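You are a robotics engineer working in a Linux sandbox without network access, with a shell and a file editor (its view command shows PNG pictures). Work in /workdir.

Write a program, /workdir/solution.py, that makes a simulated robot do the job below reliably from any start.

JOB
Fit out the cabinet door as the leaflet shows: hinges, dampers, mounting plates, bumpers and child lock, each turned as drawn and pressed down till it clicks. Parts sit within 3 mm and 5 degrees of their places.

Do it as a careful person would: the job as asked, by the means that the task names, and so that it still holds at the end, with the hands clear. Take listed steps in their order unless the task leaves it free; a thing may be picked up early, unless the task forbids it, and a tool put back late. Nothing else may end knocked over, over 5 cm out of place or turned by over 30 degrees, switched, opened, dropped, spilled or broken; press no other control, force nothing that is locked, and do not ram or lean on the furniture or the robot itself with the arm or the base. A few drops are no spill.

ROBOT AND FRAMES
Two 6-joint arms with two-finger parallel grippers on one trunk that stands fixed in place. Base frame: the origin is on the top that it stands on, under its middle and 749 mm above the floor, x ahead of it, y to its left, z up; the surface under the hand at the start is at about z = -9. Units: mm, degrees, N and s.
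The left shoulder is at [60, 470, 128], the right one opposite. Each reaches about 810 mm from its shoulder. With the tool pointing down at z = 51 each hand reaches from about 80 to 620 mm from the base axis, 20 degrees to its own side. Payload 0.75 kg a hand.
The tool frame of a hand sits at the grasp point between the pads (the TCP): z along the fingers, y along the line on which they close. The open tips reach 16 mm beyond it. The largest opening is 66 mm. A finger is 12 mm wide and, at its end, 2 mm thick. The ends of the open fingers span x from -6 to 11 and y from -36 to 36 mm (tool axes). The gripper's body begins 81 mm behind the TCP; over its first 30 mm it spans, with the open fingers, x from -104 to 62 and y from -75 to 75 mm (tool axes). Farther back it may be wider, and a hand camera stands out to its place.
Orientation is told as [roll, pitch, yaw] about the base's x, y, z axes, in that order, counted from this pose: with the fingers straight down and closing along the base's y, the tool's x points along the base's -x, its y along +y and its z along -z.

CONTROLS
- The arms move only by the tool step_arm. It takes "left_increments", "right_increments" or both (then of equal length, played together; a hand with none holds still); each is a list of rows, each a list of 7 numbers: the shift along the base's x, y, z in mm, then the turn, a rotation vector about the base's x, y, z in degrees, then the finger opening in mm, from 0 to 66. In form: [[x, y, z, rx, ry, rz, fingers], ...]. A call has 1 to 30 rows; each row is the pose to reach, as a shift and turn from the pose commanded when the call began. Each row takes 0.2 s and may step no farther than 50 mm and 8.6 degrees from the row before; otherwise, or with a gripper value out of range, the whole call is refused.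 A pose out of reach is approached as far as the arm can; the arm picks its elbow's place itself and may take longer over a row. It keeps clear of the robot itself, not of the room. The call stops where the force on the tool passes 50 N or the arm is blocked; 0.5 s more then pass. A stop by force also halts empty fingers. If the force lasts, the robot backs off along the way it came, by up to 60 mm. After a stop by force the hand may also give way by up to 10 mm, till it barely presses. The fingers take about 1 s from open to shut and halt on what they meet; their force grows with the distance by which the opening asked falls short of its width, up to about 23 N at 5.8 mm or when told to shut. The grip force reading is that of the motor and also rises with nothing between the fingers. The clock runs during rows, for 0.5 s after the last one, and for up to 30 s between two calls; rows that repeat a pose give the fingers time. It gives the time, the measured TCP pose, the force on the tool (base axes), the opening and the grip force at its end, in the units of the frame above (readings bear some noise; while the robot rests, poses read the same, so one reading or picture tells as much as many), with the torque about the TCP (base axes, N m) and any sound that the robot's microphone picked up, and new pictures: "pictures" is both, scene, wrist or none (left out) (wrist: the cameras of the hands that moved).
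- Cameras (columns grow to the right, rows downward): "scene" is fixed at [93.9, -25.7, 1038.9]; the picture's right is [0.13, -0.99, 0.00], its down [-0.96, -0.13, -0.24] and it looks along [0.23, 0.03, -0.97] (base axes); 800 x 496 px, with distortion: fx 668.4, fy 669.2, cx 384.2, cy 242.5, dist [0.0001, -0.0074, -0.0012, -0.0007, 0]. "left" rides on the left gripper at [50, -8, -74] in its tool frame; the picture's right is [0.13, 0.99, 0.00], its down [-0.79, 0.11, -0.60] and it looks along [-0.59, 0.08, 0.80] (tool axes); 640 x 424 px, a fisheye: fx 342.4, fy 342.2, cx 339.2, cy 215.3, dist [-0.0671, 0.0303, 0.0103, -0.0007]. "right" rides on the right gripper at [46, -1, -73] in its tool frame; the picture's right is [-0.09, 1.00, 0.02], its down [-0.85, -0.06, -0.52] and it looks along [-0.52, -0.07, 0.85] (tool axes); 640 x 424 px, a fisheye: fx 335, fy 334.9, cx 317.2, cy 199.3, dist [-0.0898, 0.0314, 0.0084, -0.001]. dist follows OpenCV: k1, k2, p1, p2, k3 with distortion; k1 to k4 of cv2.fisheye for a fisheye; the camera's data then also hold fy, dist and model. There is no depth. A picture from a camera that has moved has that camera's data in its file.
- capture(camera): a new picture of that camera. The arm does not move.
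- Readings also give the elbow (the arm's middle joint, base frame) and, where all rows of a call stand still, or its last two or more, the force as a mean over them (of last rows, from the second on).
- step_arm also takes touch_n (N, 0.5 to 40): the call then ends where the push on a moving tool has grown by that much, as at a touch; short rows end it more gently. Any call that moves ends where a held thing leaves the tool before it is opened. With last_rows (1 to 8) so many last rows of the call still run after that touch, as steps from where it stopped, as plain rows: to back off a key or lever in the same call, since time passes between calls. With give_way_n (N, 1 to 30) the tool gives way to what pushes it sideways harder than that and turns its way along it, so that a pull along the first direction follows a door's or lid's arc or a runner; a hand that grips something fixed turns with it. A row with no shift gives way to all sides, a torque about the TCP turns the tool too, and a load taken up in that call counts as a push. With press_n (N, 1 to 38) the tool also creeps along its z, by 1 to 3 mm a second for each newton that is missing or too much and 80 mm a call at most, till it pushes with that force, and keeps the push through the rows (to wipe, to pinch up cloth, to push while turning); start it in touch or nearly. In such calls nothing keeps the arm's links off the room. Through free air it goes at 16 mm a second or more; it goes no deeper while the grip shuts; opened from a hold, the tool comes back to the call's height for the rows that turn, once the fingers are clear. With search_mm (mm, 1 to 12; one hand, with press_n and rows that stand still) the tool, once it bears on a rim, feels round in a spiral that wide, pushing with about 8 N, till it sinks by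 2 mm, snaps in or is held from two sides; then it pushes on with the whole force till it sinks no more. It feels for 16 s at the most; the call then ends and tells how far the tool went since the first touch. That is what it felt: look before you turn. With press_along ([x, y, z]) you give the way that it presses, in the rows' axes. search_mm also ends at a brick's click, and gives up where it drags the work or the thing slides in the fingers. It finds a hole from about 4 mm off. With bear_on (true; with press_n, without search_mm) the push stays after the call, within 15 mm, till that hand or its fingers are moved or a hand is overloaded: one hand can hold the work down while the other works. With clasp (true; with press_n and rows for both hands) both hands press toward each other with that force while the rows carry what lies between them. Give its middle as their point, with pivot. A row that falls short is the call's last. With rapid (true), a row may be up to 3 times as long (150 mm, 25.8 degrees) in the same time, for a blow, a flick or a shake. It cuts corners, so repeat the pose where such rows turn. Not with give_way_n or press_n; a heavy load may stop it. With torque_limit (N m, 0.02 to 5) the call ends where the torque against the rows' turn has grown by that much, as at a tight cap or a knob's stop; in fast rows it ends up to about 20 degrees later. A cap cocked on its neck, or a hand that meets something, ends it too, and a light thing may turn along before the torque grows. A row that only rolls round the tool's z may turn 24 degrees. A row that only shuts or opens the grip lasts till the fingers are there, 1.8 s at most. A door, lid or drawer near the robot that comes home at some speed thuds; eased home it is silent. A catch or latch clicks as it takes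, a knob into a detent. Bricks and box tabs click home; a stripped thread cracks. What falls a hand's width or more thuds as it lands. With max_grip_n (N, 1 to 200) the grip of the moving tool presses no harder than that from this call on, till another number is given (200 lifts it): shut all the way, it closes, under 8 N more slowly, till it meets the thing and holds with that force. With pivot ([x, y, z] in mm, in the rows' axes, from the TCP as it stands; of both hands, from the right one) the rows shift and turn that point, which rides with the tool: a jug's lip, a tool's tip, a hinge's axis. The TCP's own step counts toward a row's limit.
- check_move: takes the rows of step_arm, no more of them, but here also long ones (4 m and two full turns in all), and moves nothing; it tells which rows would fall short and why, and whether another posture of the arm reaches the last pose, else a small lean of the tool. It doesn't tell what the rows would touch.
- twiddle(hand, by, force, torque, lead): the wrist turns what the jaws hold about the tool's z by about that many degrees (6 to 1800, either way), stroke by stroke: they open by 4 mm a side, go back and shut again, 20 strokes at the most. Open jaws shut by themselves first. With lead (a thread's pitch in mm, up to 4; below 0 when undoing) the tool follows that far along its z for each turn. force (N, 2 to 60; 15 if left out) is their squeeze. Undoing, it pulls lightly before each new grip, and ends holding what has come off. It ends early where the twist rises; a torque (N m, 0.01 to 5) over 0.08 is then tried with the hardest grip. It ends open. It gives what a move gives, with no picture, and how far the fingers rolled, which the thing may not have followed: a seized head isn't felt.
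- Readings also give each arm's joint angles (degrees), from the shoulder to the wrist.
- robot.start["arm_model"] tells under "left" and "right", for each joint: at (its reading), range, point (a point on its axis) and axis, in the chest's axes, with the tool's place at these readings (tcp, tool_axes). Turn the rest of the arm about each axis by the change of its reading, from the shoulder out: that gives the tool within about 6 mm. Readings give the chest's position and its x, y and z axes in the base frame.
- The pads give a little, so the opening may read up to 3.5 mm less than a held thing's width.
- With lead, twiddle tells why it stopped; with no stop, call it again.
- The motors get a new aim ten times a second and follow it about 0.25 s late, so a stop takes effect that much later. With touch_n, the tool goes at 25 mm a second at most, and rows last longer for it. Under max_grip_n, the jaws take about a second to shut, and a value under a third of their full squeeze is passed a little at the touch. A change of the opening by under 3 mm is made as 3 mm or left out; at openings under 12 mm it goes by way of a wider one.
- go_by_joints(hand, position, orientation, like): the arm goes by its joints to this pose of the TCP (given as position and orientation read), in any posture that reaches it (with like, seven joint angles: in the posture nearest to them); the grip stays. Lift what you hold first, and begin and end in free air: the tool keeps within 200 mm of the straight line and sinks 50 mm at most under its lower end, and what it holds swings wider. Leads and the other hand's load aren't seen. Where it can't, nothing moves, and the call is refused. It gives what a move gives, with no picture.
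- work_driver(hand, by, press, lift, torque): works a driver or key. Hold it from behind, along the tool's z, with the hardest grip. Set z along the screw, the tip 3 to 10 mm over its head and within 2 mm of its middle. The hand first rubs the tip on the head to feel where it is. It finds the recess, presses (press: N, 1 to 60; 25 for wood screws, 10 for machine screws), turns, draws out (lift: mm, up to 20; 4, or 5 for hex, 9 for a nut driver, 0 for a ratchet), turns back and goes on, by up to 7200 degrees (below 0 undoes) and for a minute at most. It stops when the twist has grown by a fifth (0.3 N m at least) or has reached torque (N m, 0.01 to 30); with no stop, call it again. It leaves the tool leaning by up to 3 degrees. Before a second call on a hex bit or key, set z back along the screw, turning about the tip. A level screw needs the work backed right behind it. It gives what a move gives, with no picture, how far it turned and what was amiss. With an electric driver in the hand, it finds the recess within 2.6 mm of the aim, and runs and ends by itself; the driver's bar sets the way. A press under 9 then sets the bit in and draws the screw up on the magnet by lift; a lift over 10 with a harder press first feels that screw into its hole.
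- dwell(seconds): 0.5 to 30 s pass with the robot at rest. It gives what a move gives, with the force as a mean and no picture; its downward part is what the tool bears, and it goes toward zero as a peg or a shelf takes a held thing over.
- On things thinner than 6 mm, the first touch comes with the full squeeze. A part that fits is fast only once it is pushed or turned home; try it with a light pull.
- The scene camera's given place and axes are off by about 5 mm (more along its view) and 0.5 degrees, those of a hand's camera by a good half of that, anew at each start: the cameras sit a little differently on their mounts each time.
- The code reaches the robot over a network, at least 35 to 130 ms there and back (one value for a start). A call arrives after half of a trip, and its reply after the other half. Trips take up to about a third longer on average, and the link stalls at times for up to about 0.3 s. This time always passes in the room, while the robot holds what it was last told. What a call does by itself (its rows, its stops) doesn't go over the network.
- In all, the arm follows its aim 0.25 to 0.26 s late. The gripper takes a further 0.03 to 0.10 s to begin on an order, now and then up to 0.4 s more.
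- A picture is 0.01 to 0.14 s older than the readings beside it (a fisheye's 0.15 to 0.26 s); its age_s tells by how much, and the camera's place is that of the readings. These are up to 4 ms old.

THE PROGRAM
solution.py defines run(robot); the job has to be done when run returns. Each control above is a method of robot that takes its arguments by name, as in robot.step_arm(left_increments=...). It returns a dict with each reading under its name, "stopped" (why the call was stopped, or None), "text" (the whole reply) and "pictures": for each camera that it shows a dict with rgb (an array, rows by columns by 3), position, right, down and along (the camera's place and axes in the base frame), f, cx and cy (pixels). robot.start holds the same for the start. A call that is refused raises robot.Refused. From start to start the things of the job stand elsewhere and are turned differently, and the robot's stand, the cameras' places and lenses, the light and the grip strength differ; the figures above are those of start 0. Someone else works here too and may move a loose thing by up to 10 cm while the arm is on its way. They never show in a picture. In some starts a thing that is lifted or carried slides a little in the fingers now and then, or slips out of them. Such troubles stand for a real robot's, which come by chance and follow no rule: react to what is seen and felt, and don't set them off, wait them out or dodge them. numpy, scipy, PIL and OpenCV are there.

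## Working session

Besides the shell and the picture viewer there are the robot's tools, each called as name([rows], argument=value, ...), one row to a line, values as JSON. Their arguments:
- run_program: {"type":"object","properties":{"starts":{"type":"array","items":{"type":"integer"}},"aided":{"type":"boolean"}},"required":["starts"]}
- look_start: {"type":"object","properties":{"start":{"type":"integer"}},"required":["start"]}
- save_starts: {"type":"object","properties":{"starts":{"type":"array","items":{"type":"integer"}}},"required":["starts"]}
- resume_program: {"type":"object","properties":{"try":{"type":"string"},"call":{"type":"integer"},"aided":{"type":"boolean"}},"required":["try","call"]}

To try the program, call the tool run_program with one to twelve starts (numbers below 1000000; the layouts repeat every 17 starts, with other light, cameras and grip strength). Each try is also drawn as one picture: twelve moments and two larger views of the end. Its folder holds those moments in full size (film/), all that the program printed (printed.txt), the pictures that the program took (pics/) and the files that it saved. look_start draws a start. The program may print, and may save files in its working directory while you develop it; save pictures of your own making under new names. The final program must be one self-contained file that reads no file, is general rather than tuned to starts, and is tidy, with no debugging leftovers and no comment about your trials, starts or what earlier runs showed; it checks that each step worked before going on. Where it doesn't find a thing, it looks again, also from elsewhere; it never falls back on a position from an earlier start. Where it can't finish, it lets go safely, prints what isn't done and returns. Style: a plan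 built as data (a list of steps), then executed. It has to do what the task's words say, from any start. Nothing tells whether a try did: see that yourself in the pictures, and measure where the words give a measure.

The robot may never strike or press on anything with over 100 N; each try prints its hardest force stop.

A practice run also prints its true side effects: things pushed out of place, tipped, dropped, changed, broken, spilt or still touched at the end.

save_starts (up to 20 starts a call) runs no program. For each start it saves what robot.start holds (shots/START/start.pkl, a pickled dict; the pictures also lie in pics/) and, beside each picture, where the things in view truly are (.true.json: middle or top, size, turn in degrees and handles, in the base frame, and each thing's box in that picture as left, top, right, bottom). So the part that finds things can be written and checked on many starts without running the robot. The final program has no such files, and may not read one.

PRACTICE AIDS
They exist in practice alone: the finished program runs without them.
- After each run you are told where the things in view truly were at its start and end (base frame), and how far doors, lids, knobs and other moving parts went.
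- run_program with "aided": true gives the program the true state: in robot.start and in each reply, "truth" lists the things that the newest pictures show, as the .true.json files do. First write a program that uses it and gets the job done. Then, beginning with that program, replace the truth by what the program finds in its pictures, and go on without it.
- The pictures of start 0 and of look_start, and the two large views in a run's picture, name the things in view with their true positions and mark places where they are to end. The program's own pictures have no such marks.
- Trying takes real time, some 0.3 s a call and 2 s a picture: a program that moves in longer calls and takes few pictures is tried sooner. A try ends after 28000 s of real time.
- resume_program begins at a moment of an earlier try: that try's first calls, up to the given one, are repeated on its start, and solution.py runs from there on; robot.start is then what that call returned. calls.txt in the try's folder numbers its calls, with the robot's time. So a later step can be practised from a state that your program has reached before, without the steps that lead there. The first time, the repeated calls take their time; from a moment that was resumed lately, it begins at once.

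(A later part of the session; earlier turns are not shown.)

```bash
cd /workdir && cat src/76_parts.py src/80_planner.py
```

```text
# ---------------------------------------------------------------- finding the parts

def plain_pixels(world, view):
    """The pixels in which only a bare, level face should show."""
    rays = view.rays(np.mgrid[:view.rgb.shape[0]:2, :view.rgb.shape[1]:2][::-1].reshape(2, -1).T)
    depths = (world.table - view.eye[2]) / np.minimum(rays[:, 2], -1e-3)
    plain = rays[:, 2] < -0.6
    for thing in world.things:
        back = inverse(thing.pose)
        depth, material = thing.shape.cast(apply(back, view.eye), rays @ back[:3, :3].T)
        bare = np.isin(material, ("white", "wood")) & (thing in world.slabs.values())
        plain, depths = plain & (bare | (depth > depths)), np.minimum(depth, depths)
    points = view.eye + rays * depths[:, None]
    heights = points[:, 2].reshape(view.rgb[::2, ::2].shape[:2])
    level = cv2.morphologyEx(heights, cv2.MORPH_GRADIENT, np.ones((3, 3))) < 0.2
    plain = (plain & view.sees(points)).reshape(heights.shape) & level
    return cv2.erode(plain.astype(np.float32), np.ones((3, 3)))


def oddness(world, views, chart):
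    """How much detail all the views show on each cell of a face that should be bare."""
    points = chart.points(world.floor(chart.places) + 6).reshape(-1, 3)
    total, count = np.zeros((2, len(points)))
    for view in views:
        image, plain = np.log(view.smooth[::2, ::2] + 10), plain_pixels(world, view)
        image = np.dstack([2.5 * image - 1.5 * image.mean(2, keepdims=True), np.ones_like(plain)]) * plain[..., None]
        fine, broad = (cv2.GaussianBlur(image, (0, 0), sigma) + 1e-6 for sigma in (0.8, 2.5))
        detail = np.minimum(np.linalg.norm(fine / fine[..., 3:] - broad / broad[..., 3:], axis=2), 0.5)
        maps = cv2.GaussianBlur(np.dstack([detail * plain, plain]), (0, 0), 2.5)
        index = np.flatnonzero(unit(view.eye - points)[:, 2] > 0.65)
        index = index[world.screened(view).sees(points[index])]
        column, row = (view.project(points[index]) / 2).round().astype(int).T
        detail, share = maps[row, column].T
        weight = share * (250 / np.linalg.norm(view.eye - points[index], axis=1)) ** 4
        total[index] += weight * np.log(0.01 + detail / (share + 1e-3))
        count[index] += weight
    usual = np.median(total[count > 0.3] / count[count > 0.3])
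    on_robot = (points[:, 0] < 180) & (abs(points[:, 1]) > 350)
    odd = (np.maximum(total - usual * count, 0) / (count + 0.15) * ~on_robot).reshape(chart.places.shape[:2])
    return cv2.morphologyEx(odd, cv2.MORPH_TOPHAT, np.ones((31, 31)))


def odd_spots(world, chart, odd, radius):
    """Places within reach where something of that radius stands out, and the larger holes; each with its oddness."""
    size = round(1.4 * radius / chart.CELL)
    ring = cv2.circle(np.zeros((2 * size + 1, 2 * size + 1), np.uint8), (size, size), size, 1)
    odd = cv2.GaussianBlur(odd, (0, 0), 0.3 * (radius - 6) / chart.CELL)
    merits = odd - 0.7 * cv2.dilate(odd, ring)
    reach = np.min([np.linalg.norm(chart.places - arm.linkage.shoulder[:2], axis=2) for arm in world.arms], axis=0)
    peaks = (odd == cv2.dilate(odd, np.ones((11, 11)))) & (merits > 0.15) & (reach < 680)
    spots = sorted(zip(merits[peaks], chart.places[peaks]), key=lambda spot: -spot[0])[:12]
    spots += [(0.5, apply(slab.pose, hole.centre)[:2])
              for slab in world.slabs.values() for hole in slab.shape.holes if hole.radius > 9.8 * world.scale]
    return [(merit, np.r_[place, world.floor(place) + 6]) for merit, place in spots]


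RESTS = {
    "hinge": [Z, (0, 0.94, -0.33), (0, 1, 0.05), (0, -0.98, 0.19), (0.77, -0.64, 0), (-0.77, -0.64, 0)],
    "damper": [Z, Y, X, -X, -Z, (0, -0.95, 0.3)],
    "plate": [Z, Y, (0, -0.79, -0.61), (0, -0.91, 0.41)],
    "bumper": [Z, Y, -Z, (0, 0.8, 0.6)],
    "lock": [Z, Y, -Y, X, -X, (0.87, 0, -0.5), (-0.87, 0, -0.5), (0, -0.92, -0.38)],
}


def resting(up):
    """The shortest rotation that brings this direction of a part to the top."""
    return turn(X, 180) if up[2] < -0.999 else turn(unit(np.cross(up, Z)), angle(np.array(up), Z))


class Patch:
    """The edges around a place in one view, by direction, for trying outlines at many shifts at once."""

    BINS = 8

    def __init__(self, view, centre, radius, shifts):
        self.view, self.middle = view, view.project(centre)
        self.step = 1.2 * view.focal[0] / np.linalg.norm(centre - view.eye)
        moves = ((view.project(centre + shifts) - self.middle) / self.step).round().astype(int)
        reach, self.half = abs(moves).max(), round(1.3 * radius) + 4
        self.moves, size = moves + reach, self.half + reach
        pixels = self.middle + self.step * np.mgrid[-size:size + 1, -size:size + 1].T
        dx, dy = ((view.colours(pixels + way) - view.colours(pixels - way)) / 2 for way in 1.2 * np.eye(2))
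        floor = 0.035 * view.colours(pixels).mean(2) + view.grain
        ways = np.arange(self.BINS) * np.pi / self.BINS
        energy = np.array([((np.cos(way) * dx + np.sin(way) * dy) ** 2).sum(2) for way in ways], np.float32)
        strength = energy / (energy + floor.astype(np.float32) ** 2 + 4 * np.roll(energy, self.BINS // 2, axis=0))
        strength = np.array([(layer + cv2.dilate(layer, np.ones((3, 3)))) / 2 for layer in strength])
        self.windows = np.lib.stride_tricks.sliding_window_view(strength, (2 * reach + 1,) * 2, (1, 2))

    def merits(self, shape, T):
        """How well the shape's edges agree with the picture's at each shift."""
        trace = Trace(shape, T, self.view, 0)
        cells = ((trace.pixels - self.middle) / self.step).round().astype(int) + self.half
        column, row = np.clip(cells, 0, self.windows.shape[1] - 1).T
        way = (np.arctan2(*trace.normals.T[::-1]) / np.pi * self.BINS).round().astype(int) % self.BINS
        total = np.tensordot(trace.weights.astype(np.float32), self.windows[way, row, column], 1)
        return total[self.moves[:, 1], self.moves[:, 0]] - 0.45 * trace.weights.sum()


def pose_guesses(world, kind, spot, views, radius):
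    """Poses of a part near a spot, likeliest first."""
    shape = world.shapes[kind]
    across = np.arange(-radius, radius + 1, 1.5)
    places = np.array([p for p in itertools.product(across, across) if np.hypot(*p) <= radius])
    floors = world.floor(spot[:2] + places)
    base = world.floor(spot[:2])
    heights = np.arange(max(floors.min() - 12, world.table), floors.max() + 7, 3)
    shifts = np.array([(*place, height - base) for height in heights for place in places])
    patches = [Patch(view.varied(screens=view.screens[:1]), np.r_[spot[:2], base + shape.half.min()], shape.radius, shifts)
               for view in views]
    guesses = []
    for up in RESTS[kind]:
        for yaw in range(0, 1 if kind == "bumper" and abs(up[2]) == 1 else 360, 15):
            rotation = turn(Z, yaw) @ resting(up)
            T = pose(rotation, np.r_[(spot - rotation @ shape.centre)[:2], base - (shape.corners @ rotation[2]).min()])
            merits = sum(patch.merits(shape, T) for patch in patches)
            guesses.append((merits.max(), shifted(T, shifts[merits.argmax()])))
    return [T for _, T in sorted(guesses, key=lambda guess: -guess[0])]


def without_rims(world, view):
    """The view with the rims of the slabs' holes blanked, which could pass for round parts."""
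    mask = view.field.astype(np.uint8)
    for slab in world.slabs.values():
        for hole in slab.shape.holes:
            for ring in (hole.points[:, 2] > hole.centre[2], hole.points[:, 2] < hole.centre[2]):
                pixels = view.project(apply(slab.pose, hole.points[ring])).round().astype(np.int32)
                cv2.polylines(mask, [cv2.convexHull(pixels)], True, 0, 4)
    return view.varied(field=mask > 0)


def recognise(world, kind, spot, views, radius=None):
    """The best fit of such a part near a spot, among those that rest on something."""
    shape, best = world.shapes[kind], Fit(pose(None, spot))
    around = spot + np.array(list(itertools.product((-9, 9), (-9, 9), (0, 12))))
    views = [without_rims(world, view) for view in best_views([world.screened(view) for view in views], around, 4)]
    if len(views) > 1:
        for T in pose_guesses(world, kind, spot, views, radius or 7 + shape.radius / 2)[:8]:
            fit = fit_shape(shape, T, views, stiffness(3, 10), (6, 4, 2))
            gaps = world.gaps(placed(shape.cloud, fit.pose))
            if fit.merit > best.merit and gaps.min() < 2.5 and np.mean(gaps < -2) < 0.08:
                best = fit
    return best


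def close_views(world, spot, height):
    """Pictures of a spot from all round, with the hand at least that high over the table."""
    arm = world.nearest_arm(spot)
    if arm.load is None:
        arm.opening = 66.0
    cloud, postures = world.cloud(arm), []
    around = spot + np.array(list(itertools.product((-6, 0, 6), (-6, 0, 6), (0,))))
    for yaw in (-130, -45, 45, 130):
        choices = []
        for twist, lean, roll in itertools.product((0, -25, 25), (0, -15, 15, 35), (0, -15, 15)):
            for distance in (165, 190, 215, 245, 280):
                T = viewpoint(world, arm, spot, distance, yaw + twist, lean, roll, 26 if arm.load is None else 10)
                eye, q = apply(T, world.calibration.mount(arm.side)[:3, 3]), arm.solve(T)
                hand = placed(cloud, T)
                if arm.linkage.margin(q) > 1 and hand[:, 2].min() > world.table + height and world.clearance(hand) > 22:
                    hidden = np.any([thing.hides(around, eye) for thing in world.things], axis=0).mean()
                    slant = abs(angle(eye - spot, Z) - 27)
                    choices.append((distance + 120 * hidden + 1.5 * slant + 0.4 * np.abs([twist, lean, roll]).sum(), q))
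                    break
        postures += [q for _, q in sorted(choices, key=lambda choice: choice[0])[:1]]
    views = []
    for q in sorted(postures, key=lambda q: q[5] * -np.sign(arm.joints[5])):
        world.travel(arm, q)
        views.append(world.look(arm))
    return views


def find_parts(world, views):
    """Adds the lacking parts that the views show plainly; returns the doubtful spots with their promise."""
    chart, doubts = Chart(), []
    for kind in world.lacking():
        for odd, spot in odd_spots(world, chart, oddness(world, views, chart), world.shapes[kind].radius):
            if kind in world.lacking():
                fit = recognise(world, kind, spot, views)
                if fit.merit > 12 and kind != "bumper":
                    world.parts.append(Thing(kind, world.shapes[kind], fit.pose))
                else:
                    doubts.append((fit.merit + 8 * odd, kind, spot))
    return doubts


def examine(world, spot, kinds, former=None):
    """Looks closely at a spot and records the part that is there, in place of the one that was thought to be."""
    views = close_views(world, spot, 110 if {"hinge", "plate"} & set(world.lacking()) else 55)
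    for slab in world.slabs.values():
        watch(world, slab, views)
    if former:
        world.parts.remove(former)
    fits = {kind: recognise(world, kind, spot, views, 14) for kind in kinds}
    kind, fit = max(fits.items(), key=lambda item: item[1].merit)
    say("examine", spot.round(), kind, len(views), "%.2f/%d" % (fit.score, fit.merit), "up", fit.pose[2, :3], *(["off", degs(offset_of(fit.pose, former.pose))] if former else []))  #D
    keep("examine", views, world, kind=kind, pose=fit.pose, spot=spot)  #D
    if fit.merit < 6:
        world.searched.append(spot)
        return None
    world.parts.append(Thing(kind, world.shapes[kind], fit.pose, bool(former and former.clicked)))
    return world.parts[-1]


def seek_parts(world, views):
    """Finds the lacking parts in views from above, with a closer look at the likeliest spots."""
    def visits(spot, spots):
        return sum(np.linalg.norm((spot - other)[:2]) < 14 for other in spots)

    doubts, visited = find_parts(world, views), []
    for _, kind, spot in sorted(doubts, key=lambda doubt: 10 * visits(doubt[2], world.searched) - doubt[0]):
        if kind in world.lacking() and len(visited) < 10 and not visits(spot, visited + [part.centre for part in world.parts]):
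            visited.append(spot)
            examine(world, spot, world.lacking())
    say("lacking", world.lacking())  #D


def survey(world):
    """Looks over the whole table for what has been moved or lost."""
    views = [view for arm in world.arms for view in overflight(world, arm)]
    keep("survey", views, world)  #D
    for slab in world.slabs.values():
        watch(world, slab, views)
    seek_parts(world, views)


# ---------------------------------------------------------------- choosing grasps and places to set parts down

@dataclass
class Handling:
    """How a kind of part is handled, in its own frame and at nominal size."""
    depth: float        # how far it sinks into its seat
    top: tuple          # where it is pressed home
    pinches: list       # closing axis, place of the fingertips, width and cost
    stands: list        # upward direction and cost on a level face


HANDLING = {
    "hinge": Handling(11, (0, 9, 64.6),
                      [(X, (0, 11, 46), 17.8, 0), (X, (0, 11, 30), 17.8, 0.2), (Y, (0, 12.65, 48), 19.3, 4)],
                      [(Z, 0), ((0, 0.94, -0.33), 0.5), ((0, -0.98, 0.19), 0.5)]),
    "damper": Handling(7.4, (0, 0, 19.2),
                       [(X, (0, 0, 9), 23.8, 0), (Y, (0, 1.78, 13), 21.45, 2), (Z, (0, 2, 5.9), 26.6, 1)],
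                       [(Z, 0.7), (Y, 0), ((0, -0.95, 0.3), 0), (-Y, 0.5), (X, 0), (-X, 0), (-Z, 0)]),
    "plate": Handling(44.3, (0, 0, 52),
                      [(Y, (0, 0, 46), 7.4, 0), (X, (0, 0, 46), 10.7, 0.3), (X, (0, 0, 14), 10.7, 1)],
                      [(Y, 2), ((0, -0.79, -0.61), 2), ((0, -0.91, 0.41), 2), (Z, 5)]),
    "bumper": Handling(8, (0, 0, 9),
                       [(X, (0, 0, 4.5), 13.8, 0), (X, (0, 0, 2.5), 13.8, 0.5), (X, (0, 0, -4.5), 4.9, 2), (Z, (0, 0, 0.5), 17, 4)],
                       [(Y, 1), (-Z, 0), (Z, 20)]),
    "lock": Handling(10, (0, 0, 40),
                     [(X, (0, 0, 8), 46, 0), (Y, (0, 0, 7), 26, 0)],
                     [(Y, 0), (-Y, 0), (X, 1.5), (-X, 1.5), (Z, 5)]),
}
PLAYS = {7.0: 0.0, 4.5: 0.3, 2.5: 1.0}  # room on each side of a part between the open fingers, and its cost
RETREAT = 32.0


@dataclass(eq=False)
class Grasp:
    pose: np.ndarray    # the tool in the part's frame
    width: float
    cost: float = 0.0
    rough: bool = False     # good enough to carry the part, but not to fit it


@dataclass(eq=False)
class Place:
    """A pose for a part; in a hole of a slab it has a depth."""
    pose: np.ndarray
    cost: float = 0.0
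    depth: float = 0.0
    slab: Thing = None
    final: bool = False

    @property
    def release(self):
        """The pose from which the part finds the rest of the way by itself."""
        return shifted(self.pose, (self.depth > 0) * (1 + self.depth / 7) * Z)


@dataclass
class Hold:
    """The hand of an arm on a part at one place."""
    arm: Arm
    grasp: Grasp
    place: Place
    opening: float
    cost: float


def backed(T, distance):
    return T @ pose(None, -distance * Z)


@functools.cache
def grasps(kind, scale):
    """The ways to pinch a part without touching it elsewhere."""
    cloud, result = nominal_shape(kind).cloud[:, :3] * scale, []
    for axis, point, width, cost in HANDLING[kind].pinches:
        for closing, degrees in itertools.product((axis, -axis), range(0, 360, 10)):
            along = turn(axis, degrees) @ np.roll(axis, 1)
            T = pose(np.c_[np.cross(closing, along), closing, along], np.multiply(point, scale) + along) @ pose(None, -TIP)
            swept = np.vstack([apply(inverse(backed(T, distance)), cloud) for distance in range(0, 30, 3)])
            if finger_screen(round(width * scale + 4)).distance(swept).min() > 1:
                result.append(Grasp(T, width * scale, cost))
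    return result


def rough_grasps(world, part):
    """For many attitudes of the hand, the pinch with the most room that holds a part just as it lies."""
    steps = np.arange(-part.shape.radius - 6, part.shape.radius + 6, 1.25)
    plane = np.dstack(np.meshgrid(steps, steps)) @ [X, Z]
    tips = hand_cloud(0)[hand_cloud(0)[:, 2] > -20] - np.r_[TIP, 0]
    result = []
    for yaw, roll, pitch in itertools.product(range(0, 360, 15), (-22, 0, 22), (-20, 0, 20)):
        T = inverse(part.pose) @ pose(turn(Z, yaw) @ turn(X, roll) @ turn(Y, pitch) @ TOOL_DOWN, part.centre)
        sides = [1e5 - part.shape.cast(eye, unit(apply(T, plane).reshape(-1, 3) - eye))[0] for eye in apply(T, [1e5 * Y, -1e5 * Y])]
        sides = np.maximum(sides, -99).reshape(2, *plane.shape[:2])
        front, back, thickness = (cv2.dilate(layer, np.ones((16, 7)), anchor=(3, 15)) for layer in (*sides, sum(sides)))
        width = front + back
        slope, skew = width - cv2.erode(width, np.ones((3, 3))), 1 - thickness / width
        costs = 2 + 1.5 * slope + 15 * skew + np.linalg.norm(plane, axis=2) / 20
        cells = np.flatnonzero((width > 4) & (width < 54) & (slope < 1.6) & (skew < 0.2))
        options = []
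        for cell in cells[::1 + len(cells) // 20]:
            middle = plane.reshape(-1, 3)[cell] + (front - back).flat[cell] / 2 * Y
            options.append(Grasp(T @ pose(None, middle - TIP), width.flat[cell], costs.flat[cell], True))
        if options:
            clouds = [placed(tips + np.sign(tips[:, 1:2]) * [0, g.width / 2 + 2.5, 0, 0], part.pose @ g.pose @ pose(None, TIP))
                      for g in options]
            room = world.gaps(np.vstack(clouds)).reshape(len(options), -1).min(1)
            result.append(options[np.argmin(tightness(room) + [g.cost for g in options])])
    return result


def variants(kind, place):
    """The place in all the turns that look the same."""
    turns = range(0, 360, 15) if kind == "bumper" else [0]
    return [replace(place, pose=place.pose @ pose(turn(Z, degrees))) for degrees in turns]


def free_spots(world):
    """Level, empty spots on the table and the slabs, each with its free radius."""
    chart = Chart((90, -540), (560, 540))
    heights = world.floor(chart.places)
    free = cv2.morphologyEx(heights, cv2.MORPH_GRADIENT, np.ones((3, 3))) < 0.5
    free &= (chart.places[..., 0] > 180) | (abs(chart.places[..., 1]) < 350)
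    for thing in world.things:
        free &= ~chart.over(thing, 6) | (thing in world.slabs.values())
        for hole in thing.shape.holes:
            free &= np.linalg.norm(chart.places - apply(thing.pose, hole.centre)[:2], axis=2) > hole.radius - 5
    room = cv2.distanceTransform(np.pad(free, 1).astype(np.uint8), cv2.DIST_L2, 5)[1:-1, 1:-1] * chart.CELL
    merits, spots = np.minimum(room, 55) - np.linalg.norm(chart.places - world.door.centre[:2], axis=2) / 100, []
    while len(spots) < 16 and merits.max() > 22:
        cell = np.unravel_index(merits.argmax(), merits.shape)
        spots.append((np.r_[chart.places[cell], heights[cell]], room[cell]))
        merits[np.linalg.norm(chart.places - chart.places[cell], axis=2) < 95] = 0
    return spots


def resting_places(world, kind):
    """Where a part can be set down to be taken anew: on a free spot, or in its holder on a board."""
    shape, handling, places = world.shapes[kind], HANDLING[kind], []
    for (spot, room), (up, cost), yaw in itertools.product(free_spots(world), handling.stands, range(0, 360, 30)):
        if room > shape.radius + 5:
            rotation = turn(Z, yaw) @ resting(up)
            T = pose(rotation, np.r_[(spot - rotation @ shape.centre)[:2], spot[2] - (shape.corners @ rotation[2]).min()])
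            places.append(Place(T, cost + 20 / (room - shape.radius) + abs(spot[1]) / 500))
    for board in world.slabs.values():
        for T in HOLDERS.get((board.kind, kind), []):
            T = board.pose @ pose(T[:3, :3], T[:3, 3] * world.scale)
            if all(part.gaps(placed(shape.cloud, T)).min() > 8 for part in world.parts):
                places += variants(kind, Place(T, 3, min(handling.depth, 12) * world.scale, board))
    return places


def posture_cost(arm, tools, depths):
    """The cost of each of these tool poses by its tilt and by how near to its limits the arm comes on the way."""
    lifted = tools + (depths + 20)[:, None, None] * np.outer(np.eye(4)[2], np.eye(4)[3])
    margin = np.min([arm.linkage.margin(arm.solve(T)) for T in (tools, lifted, backed(tools, RETREAT))], axis=0)
    sight = unit(TIP - arm.calibration.mounts[arm.side][:3, 3])
    tilt, slant = (np.arccos(np.clip(-tools[:, 2, :3] @ way, -1, 1)) for way in (Z, sight))
    return np.where(margin > 0.5, 1.2 * tilt ** 2 + (0.3 + 0.7 * (depths > 0)) * slant ** 2 + 4 / (2 + abs(margin)), np.inf)


def tightness(clearance):
    """The cost of passing a thing so closely."""
    return np.where(clearance > -1.2, np.maximum(2 - clearance / 2, 0) ** 2, np.inf)


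def hand_room(world, gap, tools):
    """The least distance between the things and the hand at these poses."""
    least = world.clearance(np.vstack([placed(hand_cloud(round(gap)), T) for T in tools]))
    points = np.vstack([apply(thing.pose, thing.shape.cloud[:, :3]) for thing in world.things])
    points = np.vstack([apply(inverse(T), points) for T in tools])
    points = points[np.linalg.norm(points + 15 * Z, axis=1) < 45 + gap / 2]
    return min([least, *finger_screen(round(gap)).distance(points)])


def rate(world, arm, grasp, place):
    """A hold's cost: the open hand comes and goes along its fingers, the shut one straight up and down."""
    T = place.release @ grasp.pose
    shut = hand_room(world, grasp.width, [shifted(T, height * Z) for height in (8, 20, 40, 70)])
    way = [T, backed(T, RETREAT / 2), *(shifted(backed(T, RETREAT), height * Z) for height in (0, 25, 55))]
    best = Hold(arm, grasp, place, 66, np.inf)
    for play, cost in PLAYS.items() if grasp.width else [(0, 0)]:
        if cost + tightness(shut) < best.cost:
            opening = min(grasp.width + 2 * play, 66)
            cost += tightness(min(shut, hand_room(world, opening, way)))
            best = min(best, Hold(arm, grasp, place, opening, cost), key=lambda hold: hold.cost)
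    best.cost += grasp.cost / 2 + posture_cost(arm, T[None], np.array([place.depth]))[0]
    return best


def hopeful_costs(world, places, hands):
    """The least that each hand, an arm and a grasp, can cost at each place."""
    poses, depths = np.array([place.release for place in places]), np.array([place.depth for place in places])
    floors = np.where([place.cost > 0 for place in places], world.floor(poses[:, :3, 3]), world.table)
    costs = np.full((len(places), len(hands)), np.inf)
    for column, (arm, grasp) in enumerate(hands):
        tools = poses @ grasp.pose
        rows, cloud = np.flatnonzero((tools[:, 2, 2] < -0.57) & ~(grasp.rough & (depths > 0))), hand_cloud(round(grasp.width + 5))
        if len(rows):
            lowest = (tools[rows, 2, :3] @ cloud[:, :3].T - cloud[:, 3]).min(1) + tools[rows, 2, 3]
            costs[rows, column] = posture_cost(arm, tools[rows], depths[rows]) + tightness(lowest - floors[rows]) + grasp.cost / 2
    return costs


def cheapest_moves(costs, tolls, starts, ends):
    """The cheapest chain of moves (row, column, row) from a start to an end; each stop on the way has a toll."""
    to_go = np.where(ends, 0, np.inf)
    for _ in range(7):
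        onward = (costs + to_go[:, None]).min(0)
        to_go = np.where(ends, 0, (costs + onward).min(1) + tolls)
    row = (costs[:starts] + onward).min(1).argmin()
    moves = []
    while not ends[row] and (costs[row] + onward).min() < np.inf:
        column = (costs[row] + onward).argmin()
        moves.append((row, column, row := (costs[:, column] + to_go).argmin()))
    return moves


def plan_moves(world, part, seat, extra=(), holder=None):
    """The moves, each a hold to take the part and one to set it down, that bring a part to its seat."""
    hands = [(arm, grasp) for arm in world.arms for grasp in (*grasps(part.kind, world.scale), *extra)]
    starts = variants(part.kind, Place(part.pose))
    places = starts + variants(part.kind, seat) + resting_places(world, part.kind)
    if holder:
        hands.append((holder, replace(holder.grasp, pose=inverse(part.pose))))
    costs, holds = hopeful_costs(world, places, hands), {}
    if holder:
        costs[:len(starts)] = np.inf
        costs[0, -1], holds[0, len(hands) - 1] = 0, None
    tolls = np.array([3 + place.cost if place.cost else np.inf for place in places])
    ends = np.array([place.final for place in places])
    while moves := cheapest_moves(costs, tolls, len(starts), ends):
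        unrated = {(row, column) for start, column, end in moves for row in (start, end)} - set(holds)
        if not unrated:
            break
        for row, column in unrated:
            holds[row, column] = rate(world, *hands[column], places[row])
            costs[row, column] = holds[row, column].cost
    return [(holds[start, column], holds[end, column]) for start, column, end in moves]


def plan_pick(world, part, seat):
    """The hold to take a part with, on its way to a seat."""
    with world.without(part):
        moves = plan_moves(world, part, seat)
        if not moves or moves[0][0].cost > 4:
            moves = plan_moves(world, part, seat, rough_grasps(world, part))
    if not moves:
        raise Trouble(f"there is no way to bring the {part.kind} to its seat")
    say("plan", describe(moves))  #D
    return moves[0][0]


def plan_release(world, arm, seat):
    """The hold to set an arm's load down with, in its seat or on the way there."""
    moves = plan_moves(world, arm.load, seat, holder=arm)
    if not moves:
        raise Trouble(f"there is no place for the {arm.load.kind}")
    say("release", describe(moves))  #D
    return moves[0][1]


def plan_press(world, part, seat):
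    """The hold that sets the edge of the shut fingertips level on the top of a part."""
    top, holds = apply(seat.pose, np.multiply(HANDLING[part.kind].top, world.scale)), []
    with world.without(part):
        for arm, lean, swing, spin in itertools.product(world.arms, (0, 10, 20, 30, 38), range(-90, 91, 30), (-90, 90)):
            x, y, _ = top - arm.linkage.shoulder
            rotation = turn(Z, np.degrees(np.arctan2(y, x)) + swing) @ turn(Y, -lean) @ turn(Z, spin) @ TOOL_DOWN
            edge = TIP - 1.7 * np.sign(rotation[2, 1].round(3)) * Y
            T = pose(rotation, top - rotation @ edge)
            if arm.linkage.margin(arm.solve(T)) > 0:
                holds.append(rate(world, arm, Grasp(inverse(seat.pose) @ T, 0, lean / 15), replace(seat, depth=0)))
    best = min(holds, key=lambda hold: hold.cost, default=None)
    if best is None or best.cost == np.inf:
        raise Trouble(f"the {part.kind} is out of reach")
    return best
```

```bash
cd /workdir && ls runs/018_start113 | head -80; cut -c1-260 runs/018_start113/printed.txt | head -80
```

```text
calls.txt
film
film.png
k0143_survey.pkl
k0155_examine.pkl
k0171_examine.pkl
k0186_examine.pkl
k0192_pick.pkl
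k0203_load.pkl
k0295_survey.pkl
k0307_examine.pkl
k0313_pick.pkl
k0335_examine.pkl
k0339_pick.pkl
k0350_load.pkl
k0357_load.pkl
k0382_examine.pkl
k0389_pick.pkl
k0401_load.pkl
k0408_load.pkl
k0442_examine.pkl
k0472_examine.pkl
k0487_examine.pkl
k0575_survey.pkl
k0589_examine.pkl
k0595_pick.pkl
k0606_load.pkl
k0613_load.pkl
k0615_load.pkl
k0621_load.pkl
k0640_examine.pkl
k0726_survey.pkl
k0738_examine.pkl
k0750_examine.pkl
k0763_examine.pkl
k0776_examine.pkl
k0789_examine.pkl
k0802_examine.pkl
k0816_examine.pkl
k0829_examine.pkl
k0842_examine.pkl
k0857_examine.pkl
k0944_survey.pkl
k0957_examine.pkl
k0972_examine.pkl
k0984_examine.pkl
k0998_examine.pkl
k1015_examine.pkl
k1029_examine.pkl
k1043_examine.pkl
k1055_examine.pkl
k1067_examine.pkl
k1079_examine.pkl
k1167_survey.pkl
k1180_examine.pkl
k1193_examine.pkl
k1205_examine.pkl
k1219_examine.pkl
k1234_examine.pkl
k1247_examine.pkl
k1259_examine.pkl
k1273_examine.pkl
k1288_examine.pkl
k1300_examine.pkl
k1387_survey.pkl
k1400_examine.pkl
k1415_examine.pkl
k1428_examine.pkl
k1441_examine.pkl
k1455_examine.pkl
k1469_examine.pkl
k1481_examine.pkl
k1493_examine.pkl
k1505_examine.pkl
k1517_examine.pkl
k1606_survey.pkl
k1619_examine.pkl
k1632_examine.pkl
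k1645_examine.pkl
k1658_examine.pkl
 184  143 bearings scale 1.023 [293.  25.   3.] 3 63 
 235  155 examine [232. 276.  22.] bumper 4 0.72/24 up [ 0. -0.  1.] {d 0.76/179 l 0.72/236 r 0.62/8}
 266  171 examine [ 226. -336.   -3.] bumper 4 0.60/25 up [ 0.1  1.  -0. ] {d 0.68/50 r 0.71/235}
 266  171 lacking [] 
 266  171 ===== hinge 0 
 295  186 examine [381. 306.  44.] hinge 4 0.58/94 up [-0. -0.  1.] off [-0.  -0.3  0.2 -0.2  0.1  0.6] {d 0.78/186 l 0.81/248 r 0.55/9}
 295  186 plan L18 (379,306)up+0+0+1 t10^ o7 c0.2 > SEAT t9^ o7 c0.3 
 305  192 pick 0.57/33 [-0.   0.4 -0.  -0.3 -0.  -0.2] {d 0.88/63 l 0.93/46 d 0.87/59 l 0.91/42}
 312  199   at [-0.8 -0.1 -1.1  0.1 -0.3  0.1] [1.  0.  2.5] 
 313  200   shut [-0.2  0.3  0.3 -0.   0.1  0.1] [0.7 0.7 2.2] gap 18.0/18.2 
 316  203 load 0.57/42 #0 [ 0.1  0.   0.  -0.1 -0.1 -0. ] gap 18.0 
 316  203 release L19  > SEAT t10^ o7 c0.3 
 319  204 TROUBLE the left arm stopped: stopped in row 5 (left hand): the held thing left the tool; the commanded pose is now the measured one 
 323  208 TROUBLE the hinge is not in the left hand 
 422  295 lacking [] {d 0.86/881 l 0.76/328 r 0.75/308}
 471  307 examine [ 348. -266.   44.] hinge 4 0.69/53 up [-0. -0.  1.] off [ 0.  -0.3  0.2 -0.1  0.1  0.1] {d 0.82/156 l 0.48/4 r 0.78/232}
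 471  307 plan R~7 (346,-265)up+0+0+1 t21 o7 c3.8 > (292,27)up+0+0+1 t21 o7 c2.9 | L18 t9^ o7 c0.2 > SEAT t9^ o7 c0.2 
 491  313 pick 0.53/9 [ 0.3 -0.3 -0.   0.1 -0.   1.3] {d 0.84/43 r 0.91/51 d 0.84/37 r 0.93/53}
 498  320   at [ 0.3 -0.1  0.9 -0.2 -0.1  0.2] [-3.4 -1.6  0.2] 
 500  321   shut [-0.5 -0.8 -2.9  0.3 -0.6 -0.1] [ 0.2 -0.8  5.8] gap 0.0/6.5 
 503  323 TROUBLE the fingers missed the hinge 
 523  335 examine [ 347. -266.   45.] hinge 4 0.61/73 up [-0. -0.  1.] off [-0.7 -1.1 -0.4 -1.3 -0.9  0.3] {d 0.83/158 l 0.47/4 r 0.77/228}
 523  335 plan R~19 (345,-264)up+0+0+1 t20^ o7 c2.4 > (293,26)up+0+0+1 t19^ o7 c2.3 | L18 t9^ o7 c0.2 > SEAT t9^ o7 c0.2 
 538  339 pick 0.63/19 [ 0.1 -0.  -0.   0.1 -0.3  0.2] {d 0.88/64 r 0.93/52}
 546  346   at [-0.1 -0.9  1.6  0.3  0.  -0.2] [1.8 1.3 2.7] 
 547  347   shut [ 0.  -0.6  1.6  0.3  0.1  0.4] [1.3 1.1 3.8] gap 19.7/18.8 
 550  350 load 0.20/-19 #0 [-0.2 -0.   0.  -4.1 -0.9 -5.9] gap 18.0 
 550  350 release R~21  > (293,26)up+0+0+1 t19^ o7 c2.3 | L18 t9^ o7 c0.2 > SEAT t9^ o7 c0.2 
 564  357 load 0.22/-17 #0 [-0.5 -0.2  0.  -4.  -0.6 -7.2] gap 18.0 {d 0.78/114 l 0.78/41 r 0.65/27 d 0.78/123 l 0.91/38 r 0.83/29}
 568  362   down [1.3 1.9 4.5] [-0.4  4.   7.4] clicks 0 
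 607  382 examine [294.  27.  51.] hinge 4 0.61/148 up [-0.  0.  1.] off [ 1.   5.2 -4.7  1.   0.7 14.4] {d 0.84/599 l 0.77/83 r 0.75/58}
 607  382 plan L18 (290,28)up+0+0+1 t10^ o7 c0.2 > SEAT t9^ o7 c0.2 
 615  389 pick 0.57/25 [-0.2  0.4 -0.  -0.2 -0.4  0.5] {d 0.81/123 l 0.89/26 r 0.84/32 d 0.81/125 l 0.84/21 r 0.85/33}
 623  396   at [ 0.2 -0.5  0.3 -0.1 -0.  -0.2] [-1.1  2.   1.3] 
 624  397   shut [ 0.3 -1.2  0.5  0.1 -0.  -0.1] [ 2.9 -4.3  6.4] gap 18.0/18.2 
 628  401 load 0.53/18 #0 [-0.3  0.2 -0.1 -0.3 -0.3  0.4] gap 18.0 
 628  401 release L19  > SEAT t10^ o7 c0.2 
 642  408 load 0.61/25 #0 [ 0.2 -0.1 -0.  -0.4 -0.2 -0. ] gap 18.0 {d 0.81/92 l 0.59/27 r 0.59/10 d 0.82/100 l 0.66/36}
 642  408   seat [ 0.3 -0.2 -0.  -0.   0.   0. ] 
 650  416   gauge [ 0.5 -1.4 -0.3] sight -0.96 [ 1.1 -0.6  9.4] 
 657  423   tap [0. 0.] [ 0.8  0.1 -1.5] [ 0.1 -0.2  0.1] [-2.3  2.4  0.9] 
 659  425   down [0.3 0.5 1.7] [ 0.1 -1.1  1.8] clicks 0 {2:5.7 2:1.7}
 683  442 examine [393. 113.  43.] hinge 4 0.52/81 up [-0.  0.  1.] off [-0.6 -0.1 -0.8  0.4  0.3 -0.2] {d 0.79/383 l 0.70/80 r 0.61/20}
 709  458 press left tilt 0 [0.7 1.  0.6] [-2.2  1.7 29. ] clicks 1 {d 0.87/106 l 0.73/43 r 0.53/5 2:2.9 6:2.9 10:2.8 14:2.7 18:2.7 22:2.0 <heard: snap> 26:1.5}
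 733  472 examine [393. 114.  42.] hinge 4 0.53/72 up [-0.  0.  1.] off [ 0.5 -0.3 -1.1 -0.1 -0.   0.2] {d 0.84/418 l 0.68/75 r 0.61/19}
 733  472 ===== hinge 1 
 763  487 examine [ 348. -266.   44.] hinge 4 0.00/0 up [0. 0. 1.] off [ -0.    1.7  28.1  -0.1  -0.5 105.5] {d 0.80/182 l 0.56/15 r 0.79/254}
 763  487 TROUBLE the hinge is not where it was 
 869  575 lacking [] {d 0.85/813 l 0.76/340 r 0.77/391}
 915  589 examine [393. 113.  41.] hinge 4 0.57/27 up [0. 0. 1.] off [-0.1  0.1  0.6  0.1 -0.6 -0.1] {d 0.80/394 l 0.69/78 r 0.61/24}
 915  589 plan L18 (391,113)up+0+0+1 t40^ o7 c6.4 > SEAT t39^ o7 c1.0 
 930  595 pick 0.62/16 [-0.3 -0.5 -0.   0.2  0.1  0. ] {d 0.88/87 l 0.60/21 d 0.88/83 l 0.54/17}
 937  602   at [-0.4 -0.4  0.4  0.3  0.1 -0. ] [-3.6  5.6  1.1] 
 938  603   shut [-0.6 -0.   0.7  0.3 -0.  -0. ] [-4.1  6.8  0.5] gap 18.0/18.2 
 942  606 load 0.56/21 #6 [-0.3 -0.2  0.2 -0.   8.1  0. ] gap 18.0 
 942  606 release L19  > SEAT t31^ o7 c1.0 
 951  613 load 0.16/-19 #0 [ 0.1  0.4  0.   0.1 -0.2 -0.5] gap 20.9 {d 0.09/-31 l 0.76/18 r 0.06/-20 <heard: pop> d 0.13/-30 r 0.10/-12}
 951  613 TROUBLE the hinge has slid in the fingers 
 954  615 load 0.17/-18 #0 [ 0.2 -0.7  0.   1.7 -0.3 -1.8] gap 20.9 
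 954  615 release L~19  > (290,26)up+0+0+1 t31^ o7 c0.6 | R18 t9^ o7 c0.2 > SEAT t9^ o7 c0.3 
 962  621 load 0.23/-11 #8 [ 4.2  1.  -0.1  0.7 10.   1.6] gap 19.1 {d 0.08/-70 l 0.73/48 r 0.10/-23 d 0.08/-85 l 0.88/32 r 0.07/-11}
 967  625   down [ 8.1  0.6 13. ] [ 0.2  3.9 15. ] clicks 0 
 990  640 examine [300.  26.  60.] hinge 4 0.00/0 up [0. 0. 1.] off [-0.   1.7 28.1 -1.1  1.5 89.9] {d 0.09/-309 l 0.86/89 r 0.10/-75}
 990  640 TROUBLE the hinge is not where it was 
1142  738 examine [ 286. -100.   19.] hinge 4 0.00/0 up [0. 0. 1.] {d 0.08/-437 l 0.74/323 r 0.08/-251 d 0.06/-309 l 0.69/35 r 0.07/-140}
1162  750 MOVED right board [60.4  8.4  0.  -0.  -0.   0.4] 0.58/168 {d 0.05/-29 r 0.08/-177}
1162  750 examine [ 204. -356.   -3.] hinge 4 0.00/0 up [0. 0. 1.] 
1181  763 examine [430. -76.  -3.] hinge 4 0.00/0 up [0. 0. 1.] {d 0.08/-256 l 0.63/38 r 0.50/25}
1210  776 examine [452. 276.  -3.] hinge 4 0.00/0 up [0. 0. 1.] {d 0.09/-83 l 0.70/196}
1235  789 examine [ 130. -196.   -3.] hinge 4 0.00/0 up [0. 0. 1.] {d 0.08/-134 r 0.43/36}
1255  802 examine [ 320. -224.   22.] hinge 4 0.00/0 up [0. 0. 1.] {d 0.08/-147 l 0.47/3 r 0.46/72}
1284  816 examine [468. 300.  -3.] hinge 4 0.00/0 up [0. 0. 1.] {d 0.10/-59 l 0.70/180}
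1310  829 examine [ 336. -308.   22.] hinge 4 0.00/0 up [0. 0. 1.] {d 0.09/-86 l 0.52/7 r 0.59/193}
1332  842 examine [194. -26.  19.] hinge 4 0.00/0 up [0. 0. 1.] {d 0.07/-315 l 0.80/29 r 0.16/-43}
1361  857 examine [472. 618.  -3.] hinge 4 0.00/0 up [0. 0. 1.] {d 0.18/-13 l 0.72/87}
1361  857 lacking ['hinge'] 
1519  957 examine [384. -71.  19.] hinge 4 0.00/0 up [0. 0. 1.] {d 0.08/-439 l 0.75/330 r 0.56/171 d 0.07/-319 l 0.73/58 r 0.43/18}
1549  972 examine [302. 264.  22.] hinge 4 0.00/0 up [0. 0. 1.] {d 0.09/-140 l 0.78/279 r 0.26/-6}
1567  984 examine [380. 306.  22.] hinge 4 0.00/0 up [0. 0. 1.] {d 0.08/-70 l 0.67/225 r 0.24/-3}
1596  998 examine [ 263. -256.   22.] hinge 4 0.00/0 up [0. 0. 1.] {d 0.08/-126 r 0.46/77}
```

```bash
cd /workdir && sed 's/{[dlr] [0-9][^}<:]*}//' runs/018_start104/printed.txt | cut -c1-220 | head -135
```

```text
 192  143 bearings scale 1.015 [274. -41.   2.] 3 60 
 243  156 examine [230. 226.  21.] bumper 4 0.67/19 up [ 0. -0.  1.] 
 272  172 examine [ 212. -244.   21.] bumper 4 0.67/20 up [0. 0. 1.] 
 272  172 lacking [] 
 272  172 ===== hinge 0 
 295  186 examine [382. 242.  43.] hinge 4 0.81/21 up [-0. -0.  1.] off [ 0.  -0.2  0.2  0.9 -1.9  0.4] 
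 295  186 plan L18 (379,243)up+0+0+1 t31^ o7 c5.3 > SEAT t30^ o7 c1.2 
 313  192 pick 0.48/6 [ 0.4  0.  -0.   0.1 -0.1  0.1] 
 320  199   at [ 0.6 -0.6 -0.2 -0.2 -0.2  0.1] [10.9 -6.  -2. ] 
 321  200   shut [ 0.4 -0.5  0.1 -0.1 -0.3  0. ] [ 9.1 -6.2 -0.2] gap 17.9/18.1 
 325  203 load 0.55/32 #0 [ 0.7  0.  -0.1  0.1 -0.7  0. ] gap 17.9 
 325  203 release L19  > SEAT t30^ o7 c1.2 
 338  210 load 0.61/42 #0 [-0.1 -0.   0.1 -0.2  0.1 -0. ] gap 17.9 
 338  210   seat [ 0.2 -0.1  0.   0.   0.   0.2] 
 346  218   gauge [-1.2  0.8 -0.3] sight -1.00 [-1.1  1.1  8.4] 
 354  225   tap [0. 0.] [-0.3 -0.7 -1.2] [ 0.   0.2 -0.1] [ -0.5 -13.9  -1.8] 
 361  232   tap [0.2 0.2] [-0.4 -0.3 -2.4] [-0.   0.4  0.2] [ -0.3 -14.   -3. ] 
 365  234   down [-1.1 -0.   1.2] [-0.2 -5.9  5.2] clicks 0 {2:5.2 2:1.2}
 401  253 examine [ 170. -124.   41.] hinge 4 0.61/132 up [-0.  0.  1.] off [ 0.  -0.6  0.4  0.5 -0.1 -0.1] 
 419  268 press right tilt 0 [-0.3 -0.3 -0.3] [ 2.3  2.7 32.2] clicks 1 {d 0.89/163 r 0.66/22 2:2.9 6:2.8 10:2.8 14:2.7 18:2.2 22:2.0 <heard: snap> 26:1.4}
 444  284 examine [ 171. -124.   41.] hinge 4 0.60/116 up [-0.  0.  1.] off [ 0.5 -0.2 -1.3 -0.1 -0.   0.2] 
 444  284 ===== hinge 1 
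 471  298 examine [381. 243.  43.] hinge 4 0.00/0 up [0. 0. 1.] off [  0.    1.7  27.9  -0.2  -0.7 101.9] 
 471  298 TROUBLE the hinge is not where it was 
 573  381 lacking [] 
 606  396 examine [ 356. -303.   43.] hinge 4 0.60/115 up [-0. -0.  1.] off [ 0.2 -0.4  0.2 -0.1 -0.   0.4] 
 606  396 plan R18 (353,-302)up+0+0+1 t10^ o7 c0.2 > SEAT t9^ o7 c0.3 
 620  404 pick 0.61/41 [ 0.3  0.2 -0.  -0.4 -0.2  0. ] 
 628  411   at [ 0.4  0.2  0.2  0.  -0.2 -0. ] [ 1.3 -0.6  2.9] 
 629  412   shut [ 1.1  0.9  0.3 -0.1 -0.  -0.3] [1.2 0.4 3.4] gap 17.9/18.1 
 633  415 load 0.64/61 #0 [ 0.3 -0.   0.1  0.1  0.2  0. ] gap 17.9 
 633  415 release R19  > SEAT t9^ o7 c0.3 
 646  422 load 0.63/57 #0 [-0.2  0.1  0.1  0.1  0.3 -0. ] gap 17.9 
 646  422   seat [ 0.4  0.6 -0.  -0.  -0.  -0.1] 
 655  430   gauge [ 0.5 -0.1  0.3] sight -0.99 [ 0.1  7.  12.4] 
 664  437   tap [0. 0.] [-1.1  0.5 -1.1] [-0.  -0.3 -0.1] [-0.4 -6.2  3.7] 
 672  444   tap [0.2 0. ] [ 0.1 -0.1 -4.9] [-0.   0.2 -0. ] [ 0.2 -1.2  1.2] 
 673  445   down [-0.3  0.1  2.2] [ 0.4 -0.1  1.2] clicks 0 {2:2.2}
 706  463 examine [186.  59.  41.] hinge 4 0.59/104 up [-0.  0.  1.] off [-0.2 -0.5  0.2  0.4 -0.1  0.1] 
 722  477 press left tilt 0 [0.4 0.3 0.3] [ 0.2  0.9 24.4] clicks 1 {d 0.89/84 l 0.88/38 2:2.9 6:2.8 10:2.8 14:2.7 18:2.6 <heard: snap> 22:1.9}
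 743  492 examine [187.  58.  41.] hinge 4 0.56/97 up [-0.  0.  1.] off [ 0.2 -0.4 -1.1  0.  -0.   0.2] 
 743  492 ===== damper 0 
 771  505 examine [ 414. -270.    1.] damper 4 0.58/55 up [0. 1. 0.] off [ 0.1  0.5  0.1  1.2  0.3 -0.5] 
 771  505 plan R24 (408,-270)up+0+1+0 t0 o7 c0.3 > (271,-34)up+0+1+0 t0 o7 c0.2 | R24 t49v o7 c1.6 > SEAT t40^ o7 c0.9 
 788  513 pick 0.63/25 [-0.1 -0.1  0.   0.1  0.2  0.5] 
 796  520   at [-0.4  0.3  0.3 -0.1 -0.1  0.2] [1.4 1.2 2.5] 
 797  521   shut [-0.5  0.3  0.4 -0.1 -0.1  0.2] [1.7 0.6 2. ] gap 23.0/24.2 
 801  524 load 0.57/25 #0 [-0.1 -0.1 -0.   0.5 -1.   0.6] gap 23.0 
 801  524 release R24  > (271,-34)up+0+1+0 t0 o7 c0.2 | R24 t49v o7 c1.6 > SEAT t40^ o7 c0.9 
 810  530 load 0.60/28 #0 [ 0.1 -0.1 -0.   0.5 -0.6 -0.9] gap 23.0 
 817  537   down [-0.2  0.1  0.3] [-0.5  1.1  9.3] clicks 0 
 839  552 examine [274. -40.  18.] damper 4 0.59/65 up [ 0.  1. -0.] off [ 0.4 -0.1  0.   0.2 -0.1  0.2] 
 839  552 plan R24 (271,-34)up+0+1+0 t50v o7 c1.6 > SEAT t40^ o7 c0.9 
 852  558 pick 0.64/22 [ 0.  -0.7 -0.  -0.1 -0.   0.5] 
 860  565   at [-0.2 -0.8  0.2  0.1  0.2 -0.2] [-5.4 -4.5  2.2] 
 861  566   shut [-1.  -1.7  0.5  0.3 -0.  -0.2] [-1.8 -3.   1.1] gap 23.0/24.2 
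 864  569 load 0.58/20 #0 [-0.5  0.1  0.1 -0.9 -1.9  0.6] gap 23.0 
 864  569 release R24  > SEAT t41^ o7 c1.0 
 876  576 load 0.53/16 #0 [ 0.3  0.2  0.1 -0.5  2.3 -0. ] gap 23.0 
 876  576   seat [ 0.5  0.9  0.   0.  -0.  -0.1] 
 883  583   gauge [ 0.5 -0.3  0.9] sight -0.99 [-2.4 -2.5 10.9] 
 890  590   tap [0. 0.] [ 0.4 -0.2 -4.8] [-0.2  0.3  0.1] [-1.   0.7  2.7] 
 891  591   down [ 0.4 -0.3  0.9] [0.4 1.  4.8] clicks 0 {2:0.9}
 919  609 examine [ 182. -124.   21.] damper 4 0.53/23 up [0. 0. 1.] off [ 0.3  0.1  0.   1.1 -0.7  0.6] 
 942  625 press right tilt 19 [-0.  -0.3 -1.4] [-1.1 -1.7 17.5] clicks 1 {d 0.89/70 l 0.62/7 d 0.89/55 2:1.0 6:0.6 10:0.3 <heard: snap> 14:-0.4}
 969  640 examine [ 182. -124.   21.] damper 4 0.54/20 up [0. 0. 1.] off [-0.1  2.2 -1.1  0.8  0.4 -1.6] 
 969  640 plan R24 (181,-124)up+0+0+1 t11^ o7 c0.2 > SEAT t9^ o7 c0.2 
 979  647 pick 0.77/16 [ 0.1  0.2  0.  -0.  -0.   0.2] 
 987  654   at [-0.7 -0.1 -0.2 -0.2 -0.1  0.1] [0.4 0.7 2.1] 
 988  655   shut [-0.3 -0.   0.8 -0.3 -0.1 -0. ] [ 0.4 -0.3  2.4] gap 23.0/24.2 
 992  658 load 0.51/15 #0 [-0.2  0.1  0.  -0.3  0.5 -0.9] gap 23.0 {<heard: pop>}
 992  658 release R24  > SEAT t9^ o7 c0.2 
 999  664 load 0.51/13 #4 [ -3.5  -0.1   0.1   0.1 -15.9  -0.1] gap 23.0 
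 999  664 TROUBLE the damper has slid in the fingers 
1000  666 load 0.49/11 #0 [-0.1 -0.   0.   0.1 -0.5 -0. ] gap 23.0 
1000  666 release R24  > SEAT t25^ o7 c0.3 
1008  672 load 0.60/21 #0 [ 3.1 -0.1  0.3  0.6 14.5  0.4] gap 23.0 
1008  672 TROUBLE the damper has slid in the fingers 
1009  674 load 0.59/21 #0 [ 0.  -0.1  0.1  0.4  0.   0.1] gap 23.0 
1009  674 release R24  > SEAT t11^ o7 c0.2 
1017  680 load 0.46/9 #0 [-0.5  0.1  0.  -0.4 -3.1  0. ] gap 23.0 
1017  680   seat [-1.   1.7  0.  -0.  -0.  -0.2] 
1025  688   gauge [ 0.3 -0.4 -0.8] sight -0.98 [ 1.2 -1.7 12.3] 
1033  695   tap [0. 0.] [ 0.1 -0.1 -0.2] [ 0.1 -0.   0.4] [ 2.2 -1.  13.2] 
1040  702   tap [-0.5  0.5] [ 0.1  0.4 -0.3] [-0.   0.1  0.2] [ 2.5 -0.9 11.7] 
1047  709   tap [-0.8 -0.5] [ 0.  -0.6 -0.2] [-0.   0.1 -0.1] [ 2.1 -1.1 10.5] 
1055  716   tap [-1.   0.2] [-1.5  0.3  0.9] [ 0.4 -0.1 -0.1] [ 0.9 -1.4 15. ] 
1062  723   tap [1.2 0. ] [ 1.   0.1 -3.4] [0.1 0.1 0.1] [-1.4  0.3  3.6] 
1065  726   down [0.6 0.4 2.3] [ 0.7  0.7 15.9] clicks 0 {6:4.0 10:3.1 14:2.3}
1090  741 examine [ 181. -125.   22.] damper 4 0.53/19 up [0. 0. 1.] off [-0.3  0.8 -1.   0.1  0.1  0.6] 
1111  756 press right tilt 19 [ 0.  -0.5 -1.7] [ 0.2  1.9 14.9] clicks 1 {d 0.88/72 l 0.64/8 d 0.83/51 2:1.0 6:0.6 10:0.3 <heard: snap> 14:-0.6}
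1138  771 examine [ 180. -126.   21.] damper 4 0.54/20 up [-0.  0.  1.] off [ 0.1  0.9 -1.3  0.1  0.2  0.5] 
1138  771 plan R24 (181,-125)up+0+0+1 t10^ o7 c0.2 > SEAT t9^ o7 c0.2 
1149  778 pick 0.75/13 [ 0.2  0.3  0.   0.   0.  -1.1] 
1156  785   at [0.2 0.3 0.2 0.  0.1 0.3] [0.7 1.4 2.5] 
1158  786   shut [ 0.4 -0.1  0.8  0.2 -0.  -0. ] [ 0.4 -0.1  3.1] gap 23.0/24.2 
1161  789 load 0.44/8 #0 [-0.1  0.1 -0.  -0.3  0.8  1.3] gap 23.0 {<heard: pop>}
1161  789 release R24  > SEAT t9^ o7 c0.2 
1170  796 load 0.43/7 #4 [ -3.1  -0.    0.1   0.2 -15.6  -0.1] gap 23.0 
1170  796 TROUBLE the damper has slid in the fingers 
1171  798 load 0.44/7 #0 [ 0.6 -0.   0.   0.1  3.  -0.1] gap 23.0 
1171  798 release R24  > SEAT t21^ o7 c0.3 
1180  805 MOVED door [-2.2  1.5 -0.  -0.  -0.  -0. ] 0.87/82 
1180  805 TROUBLE the door has been moved 
1181  807 load 0.58/20 #8 [ 2.3 -0.2  0.3  0.5 12.  -0.4] gap 23.0 
1181  807 release R24  > SEAT t9^ o7 c0.2 
1189  813 load 0.43/6 #4 [ -3.5   0.1   0.1  -0.  -16.8  -0.1] gap 23.0 
1189  813 TROUBLE the damper has slid in the fingers 
1190  815 load 0.42/6 #0 [ -1.9  -0.    0.2  -0.  -14.    0.5] gap 23.0 
1190  815 release R24  > SEAT t40^ o7 c1.0 
1199  822 load 0.37/1 #6 [ 2.  -0.5 -0.1 -0.2 21.2 -0.8] gap 23.0 
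1199  822 TROUBLE the damper has slid in the fingers 
1201  824 load 0.38/2 #6 [ 2.1  0.5 -0.1 -6.5 21.7 -3.5] gap 23.0 
1201  824 release R~24  > (272,-43)up+0+0+1 t40^ o7 c0.7 | R24 t9^ o7 c0.2 > SEAT t9^ o7 c0.2 
1210  830 load 0.36/1 #8 [  1.3  -0.6   0.9  -3.7 -12.1  -0.1] gap 23.0 
1219  840   down [  0.8  -0.8 -10.2] [1. 2. 4.] clicks 0 
1242  856 examine [273. -43.  10.] damper 4 0.59/69 up [ 0.  1. -0.] off [ 0.   8.2 12.2 90.5  0.1  0.2] 
1242  856 plan R24 (269,-37)up+0+1+0 t50v o7 c1.6 > SEAT t40^ o7 c0.9 
1253  863 pick 0.64/21 [-0.1 -0.5 -0.  -0.1 -0.1  0.8] 
1261  870   at [ 0.4  0.   0.9 -0.1  0.1 -0.1] [-4.9 -5.7  2.1] 
1263  871   shut [-0.3 -1.2  0.6  0.  -0.  -0.1] [-5.8 -6.3  2.4] gap 23.0/24.2 
1266  874 load 0.56/18 #0 [-0.2  0.1  0.1 -0.5 -1.1  0.1] gap 23.0 
1266  874 release R24  > SEAT t41^ o7 c0.9 
1278  881 load 0.58/19 #0 [ 0.3  0.1  0.1 -0.2  1.8  0.4] gap 23.0 
1278  881   seat [-0.   0.9  0.   0.   0.  -0.1] 
1284  888   gauge [ 0.7 -0.1  1.1] sight -0.99 [-1.2 -3.6 11.7] 
1291  895   tap [0. 0.] [ 0.  -0.2 -4.2] [ 0.1 -0.  -0. ] [-1.  -0.9  2.9] 
1292  896   down [0.1 0.2 1.7] [-0.6  1.3  2.5] clicks 0 {2:1.7}
1319  913 examine [ 180. -126.   22.] damper 4 0.53/23 up [ 0. -0.  1.] off [ 0.1  0.1 -0.6 -0.9 -0.3  0.1] 
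1341  929 press right tilt 20 [-1.   0.  -1.7] [ 2.1  0.4 14.5] clicks 1 {d 0.90/72 l 0.63/7 r 0.94/14 d 0.87/52 2:1.2 6:0.9 10:0.7 <heard: snap> 14:-0.5}
1368  943 examine [ 180. -126.   21.] damper 4 0.53/22 up [0. 0. 1.] off [-0.1  1.  -1.   1.7 -0.  -0. ] 
1368  943 ===== damper 1 
1393  957 examine [257. 144.   1.] damper 4 0.56/54 up [0. 1. 0.] off [0.3 0.9 0.  0.8 0.5 1.3] 
1393  957 plan L24 (250,144)up+0+1+0 t11^ o4 c0.5 > (266,-39)up+0+1+0 t9^ o7 c0.2 | R24 t39^ o7 c0.7 > (271,-40)up+0+0+1 t50v o7 c1.6 | R24 t9^ o7 c0.2 > SEAT t9^ o7 c0.3 
1403  964 pick 0.63/25 [-0.3 -0.2  0.  -0.1  0.2  0.7] 
```

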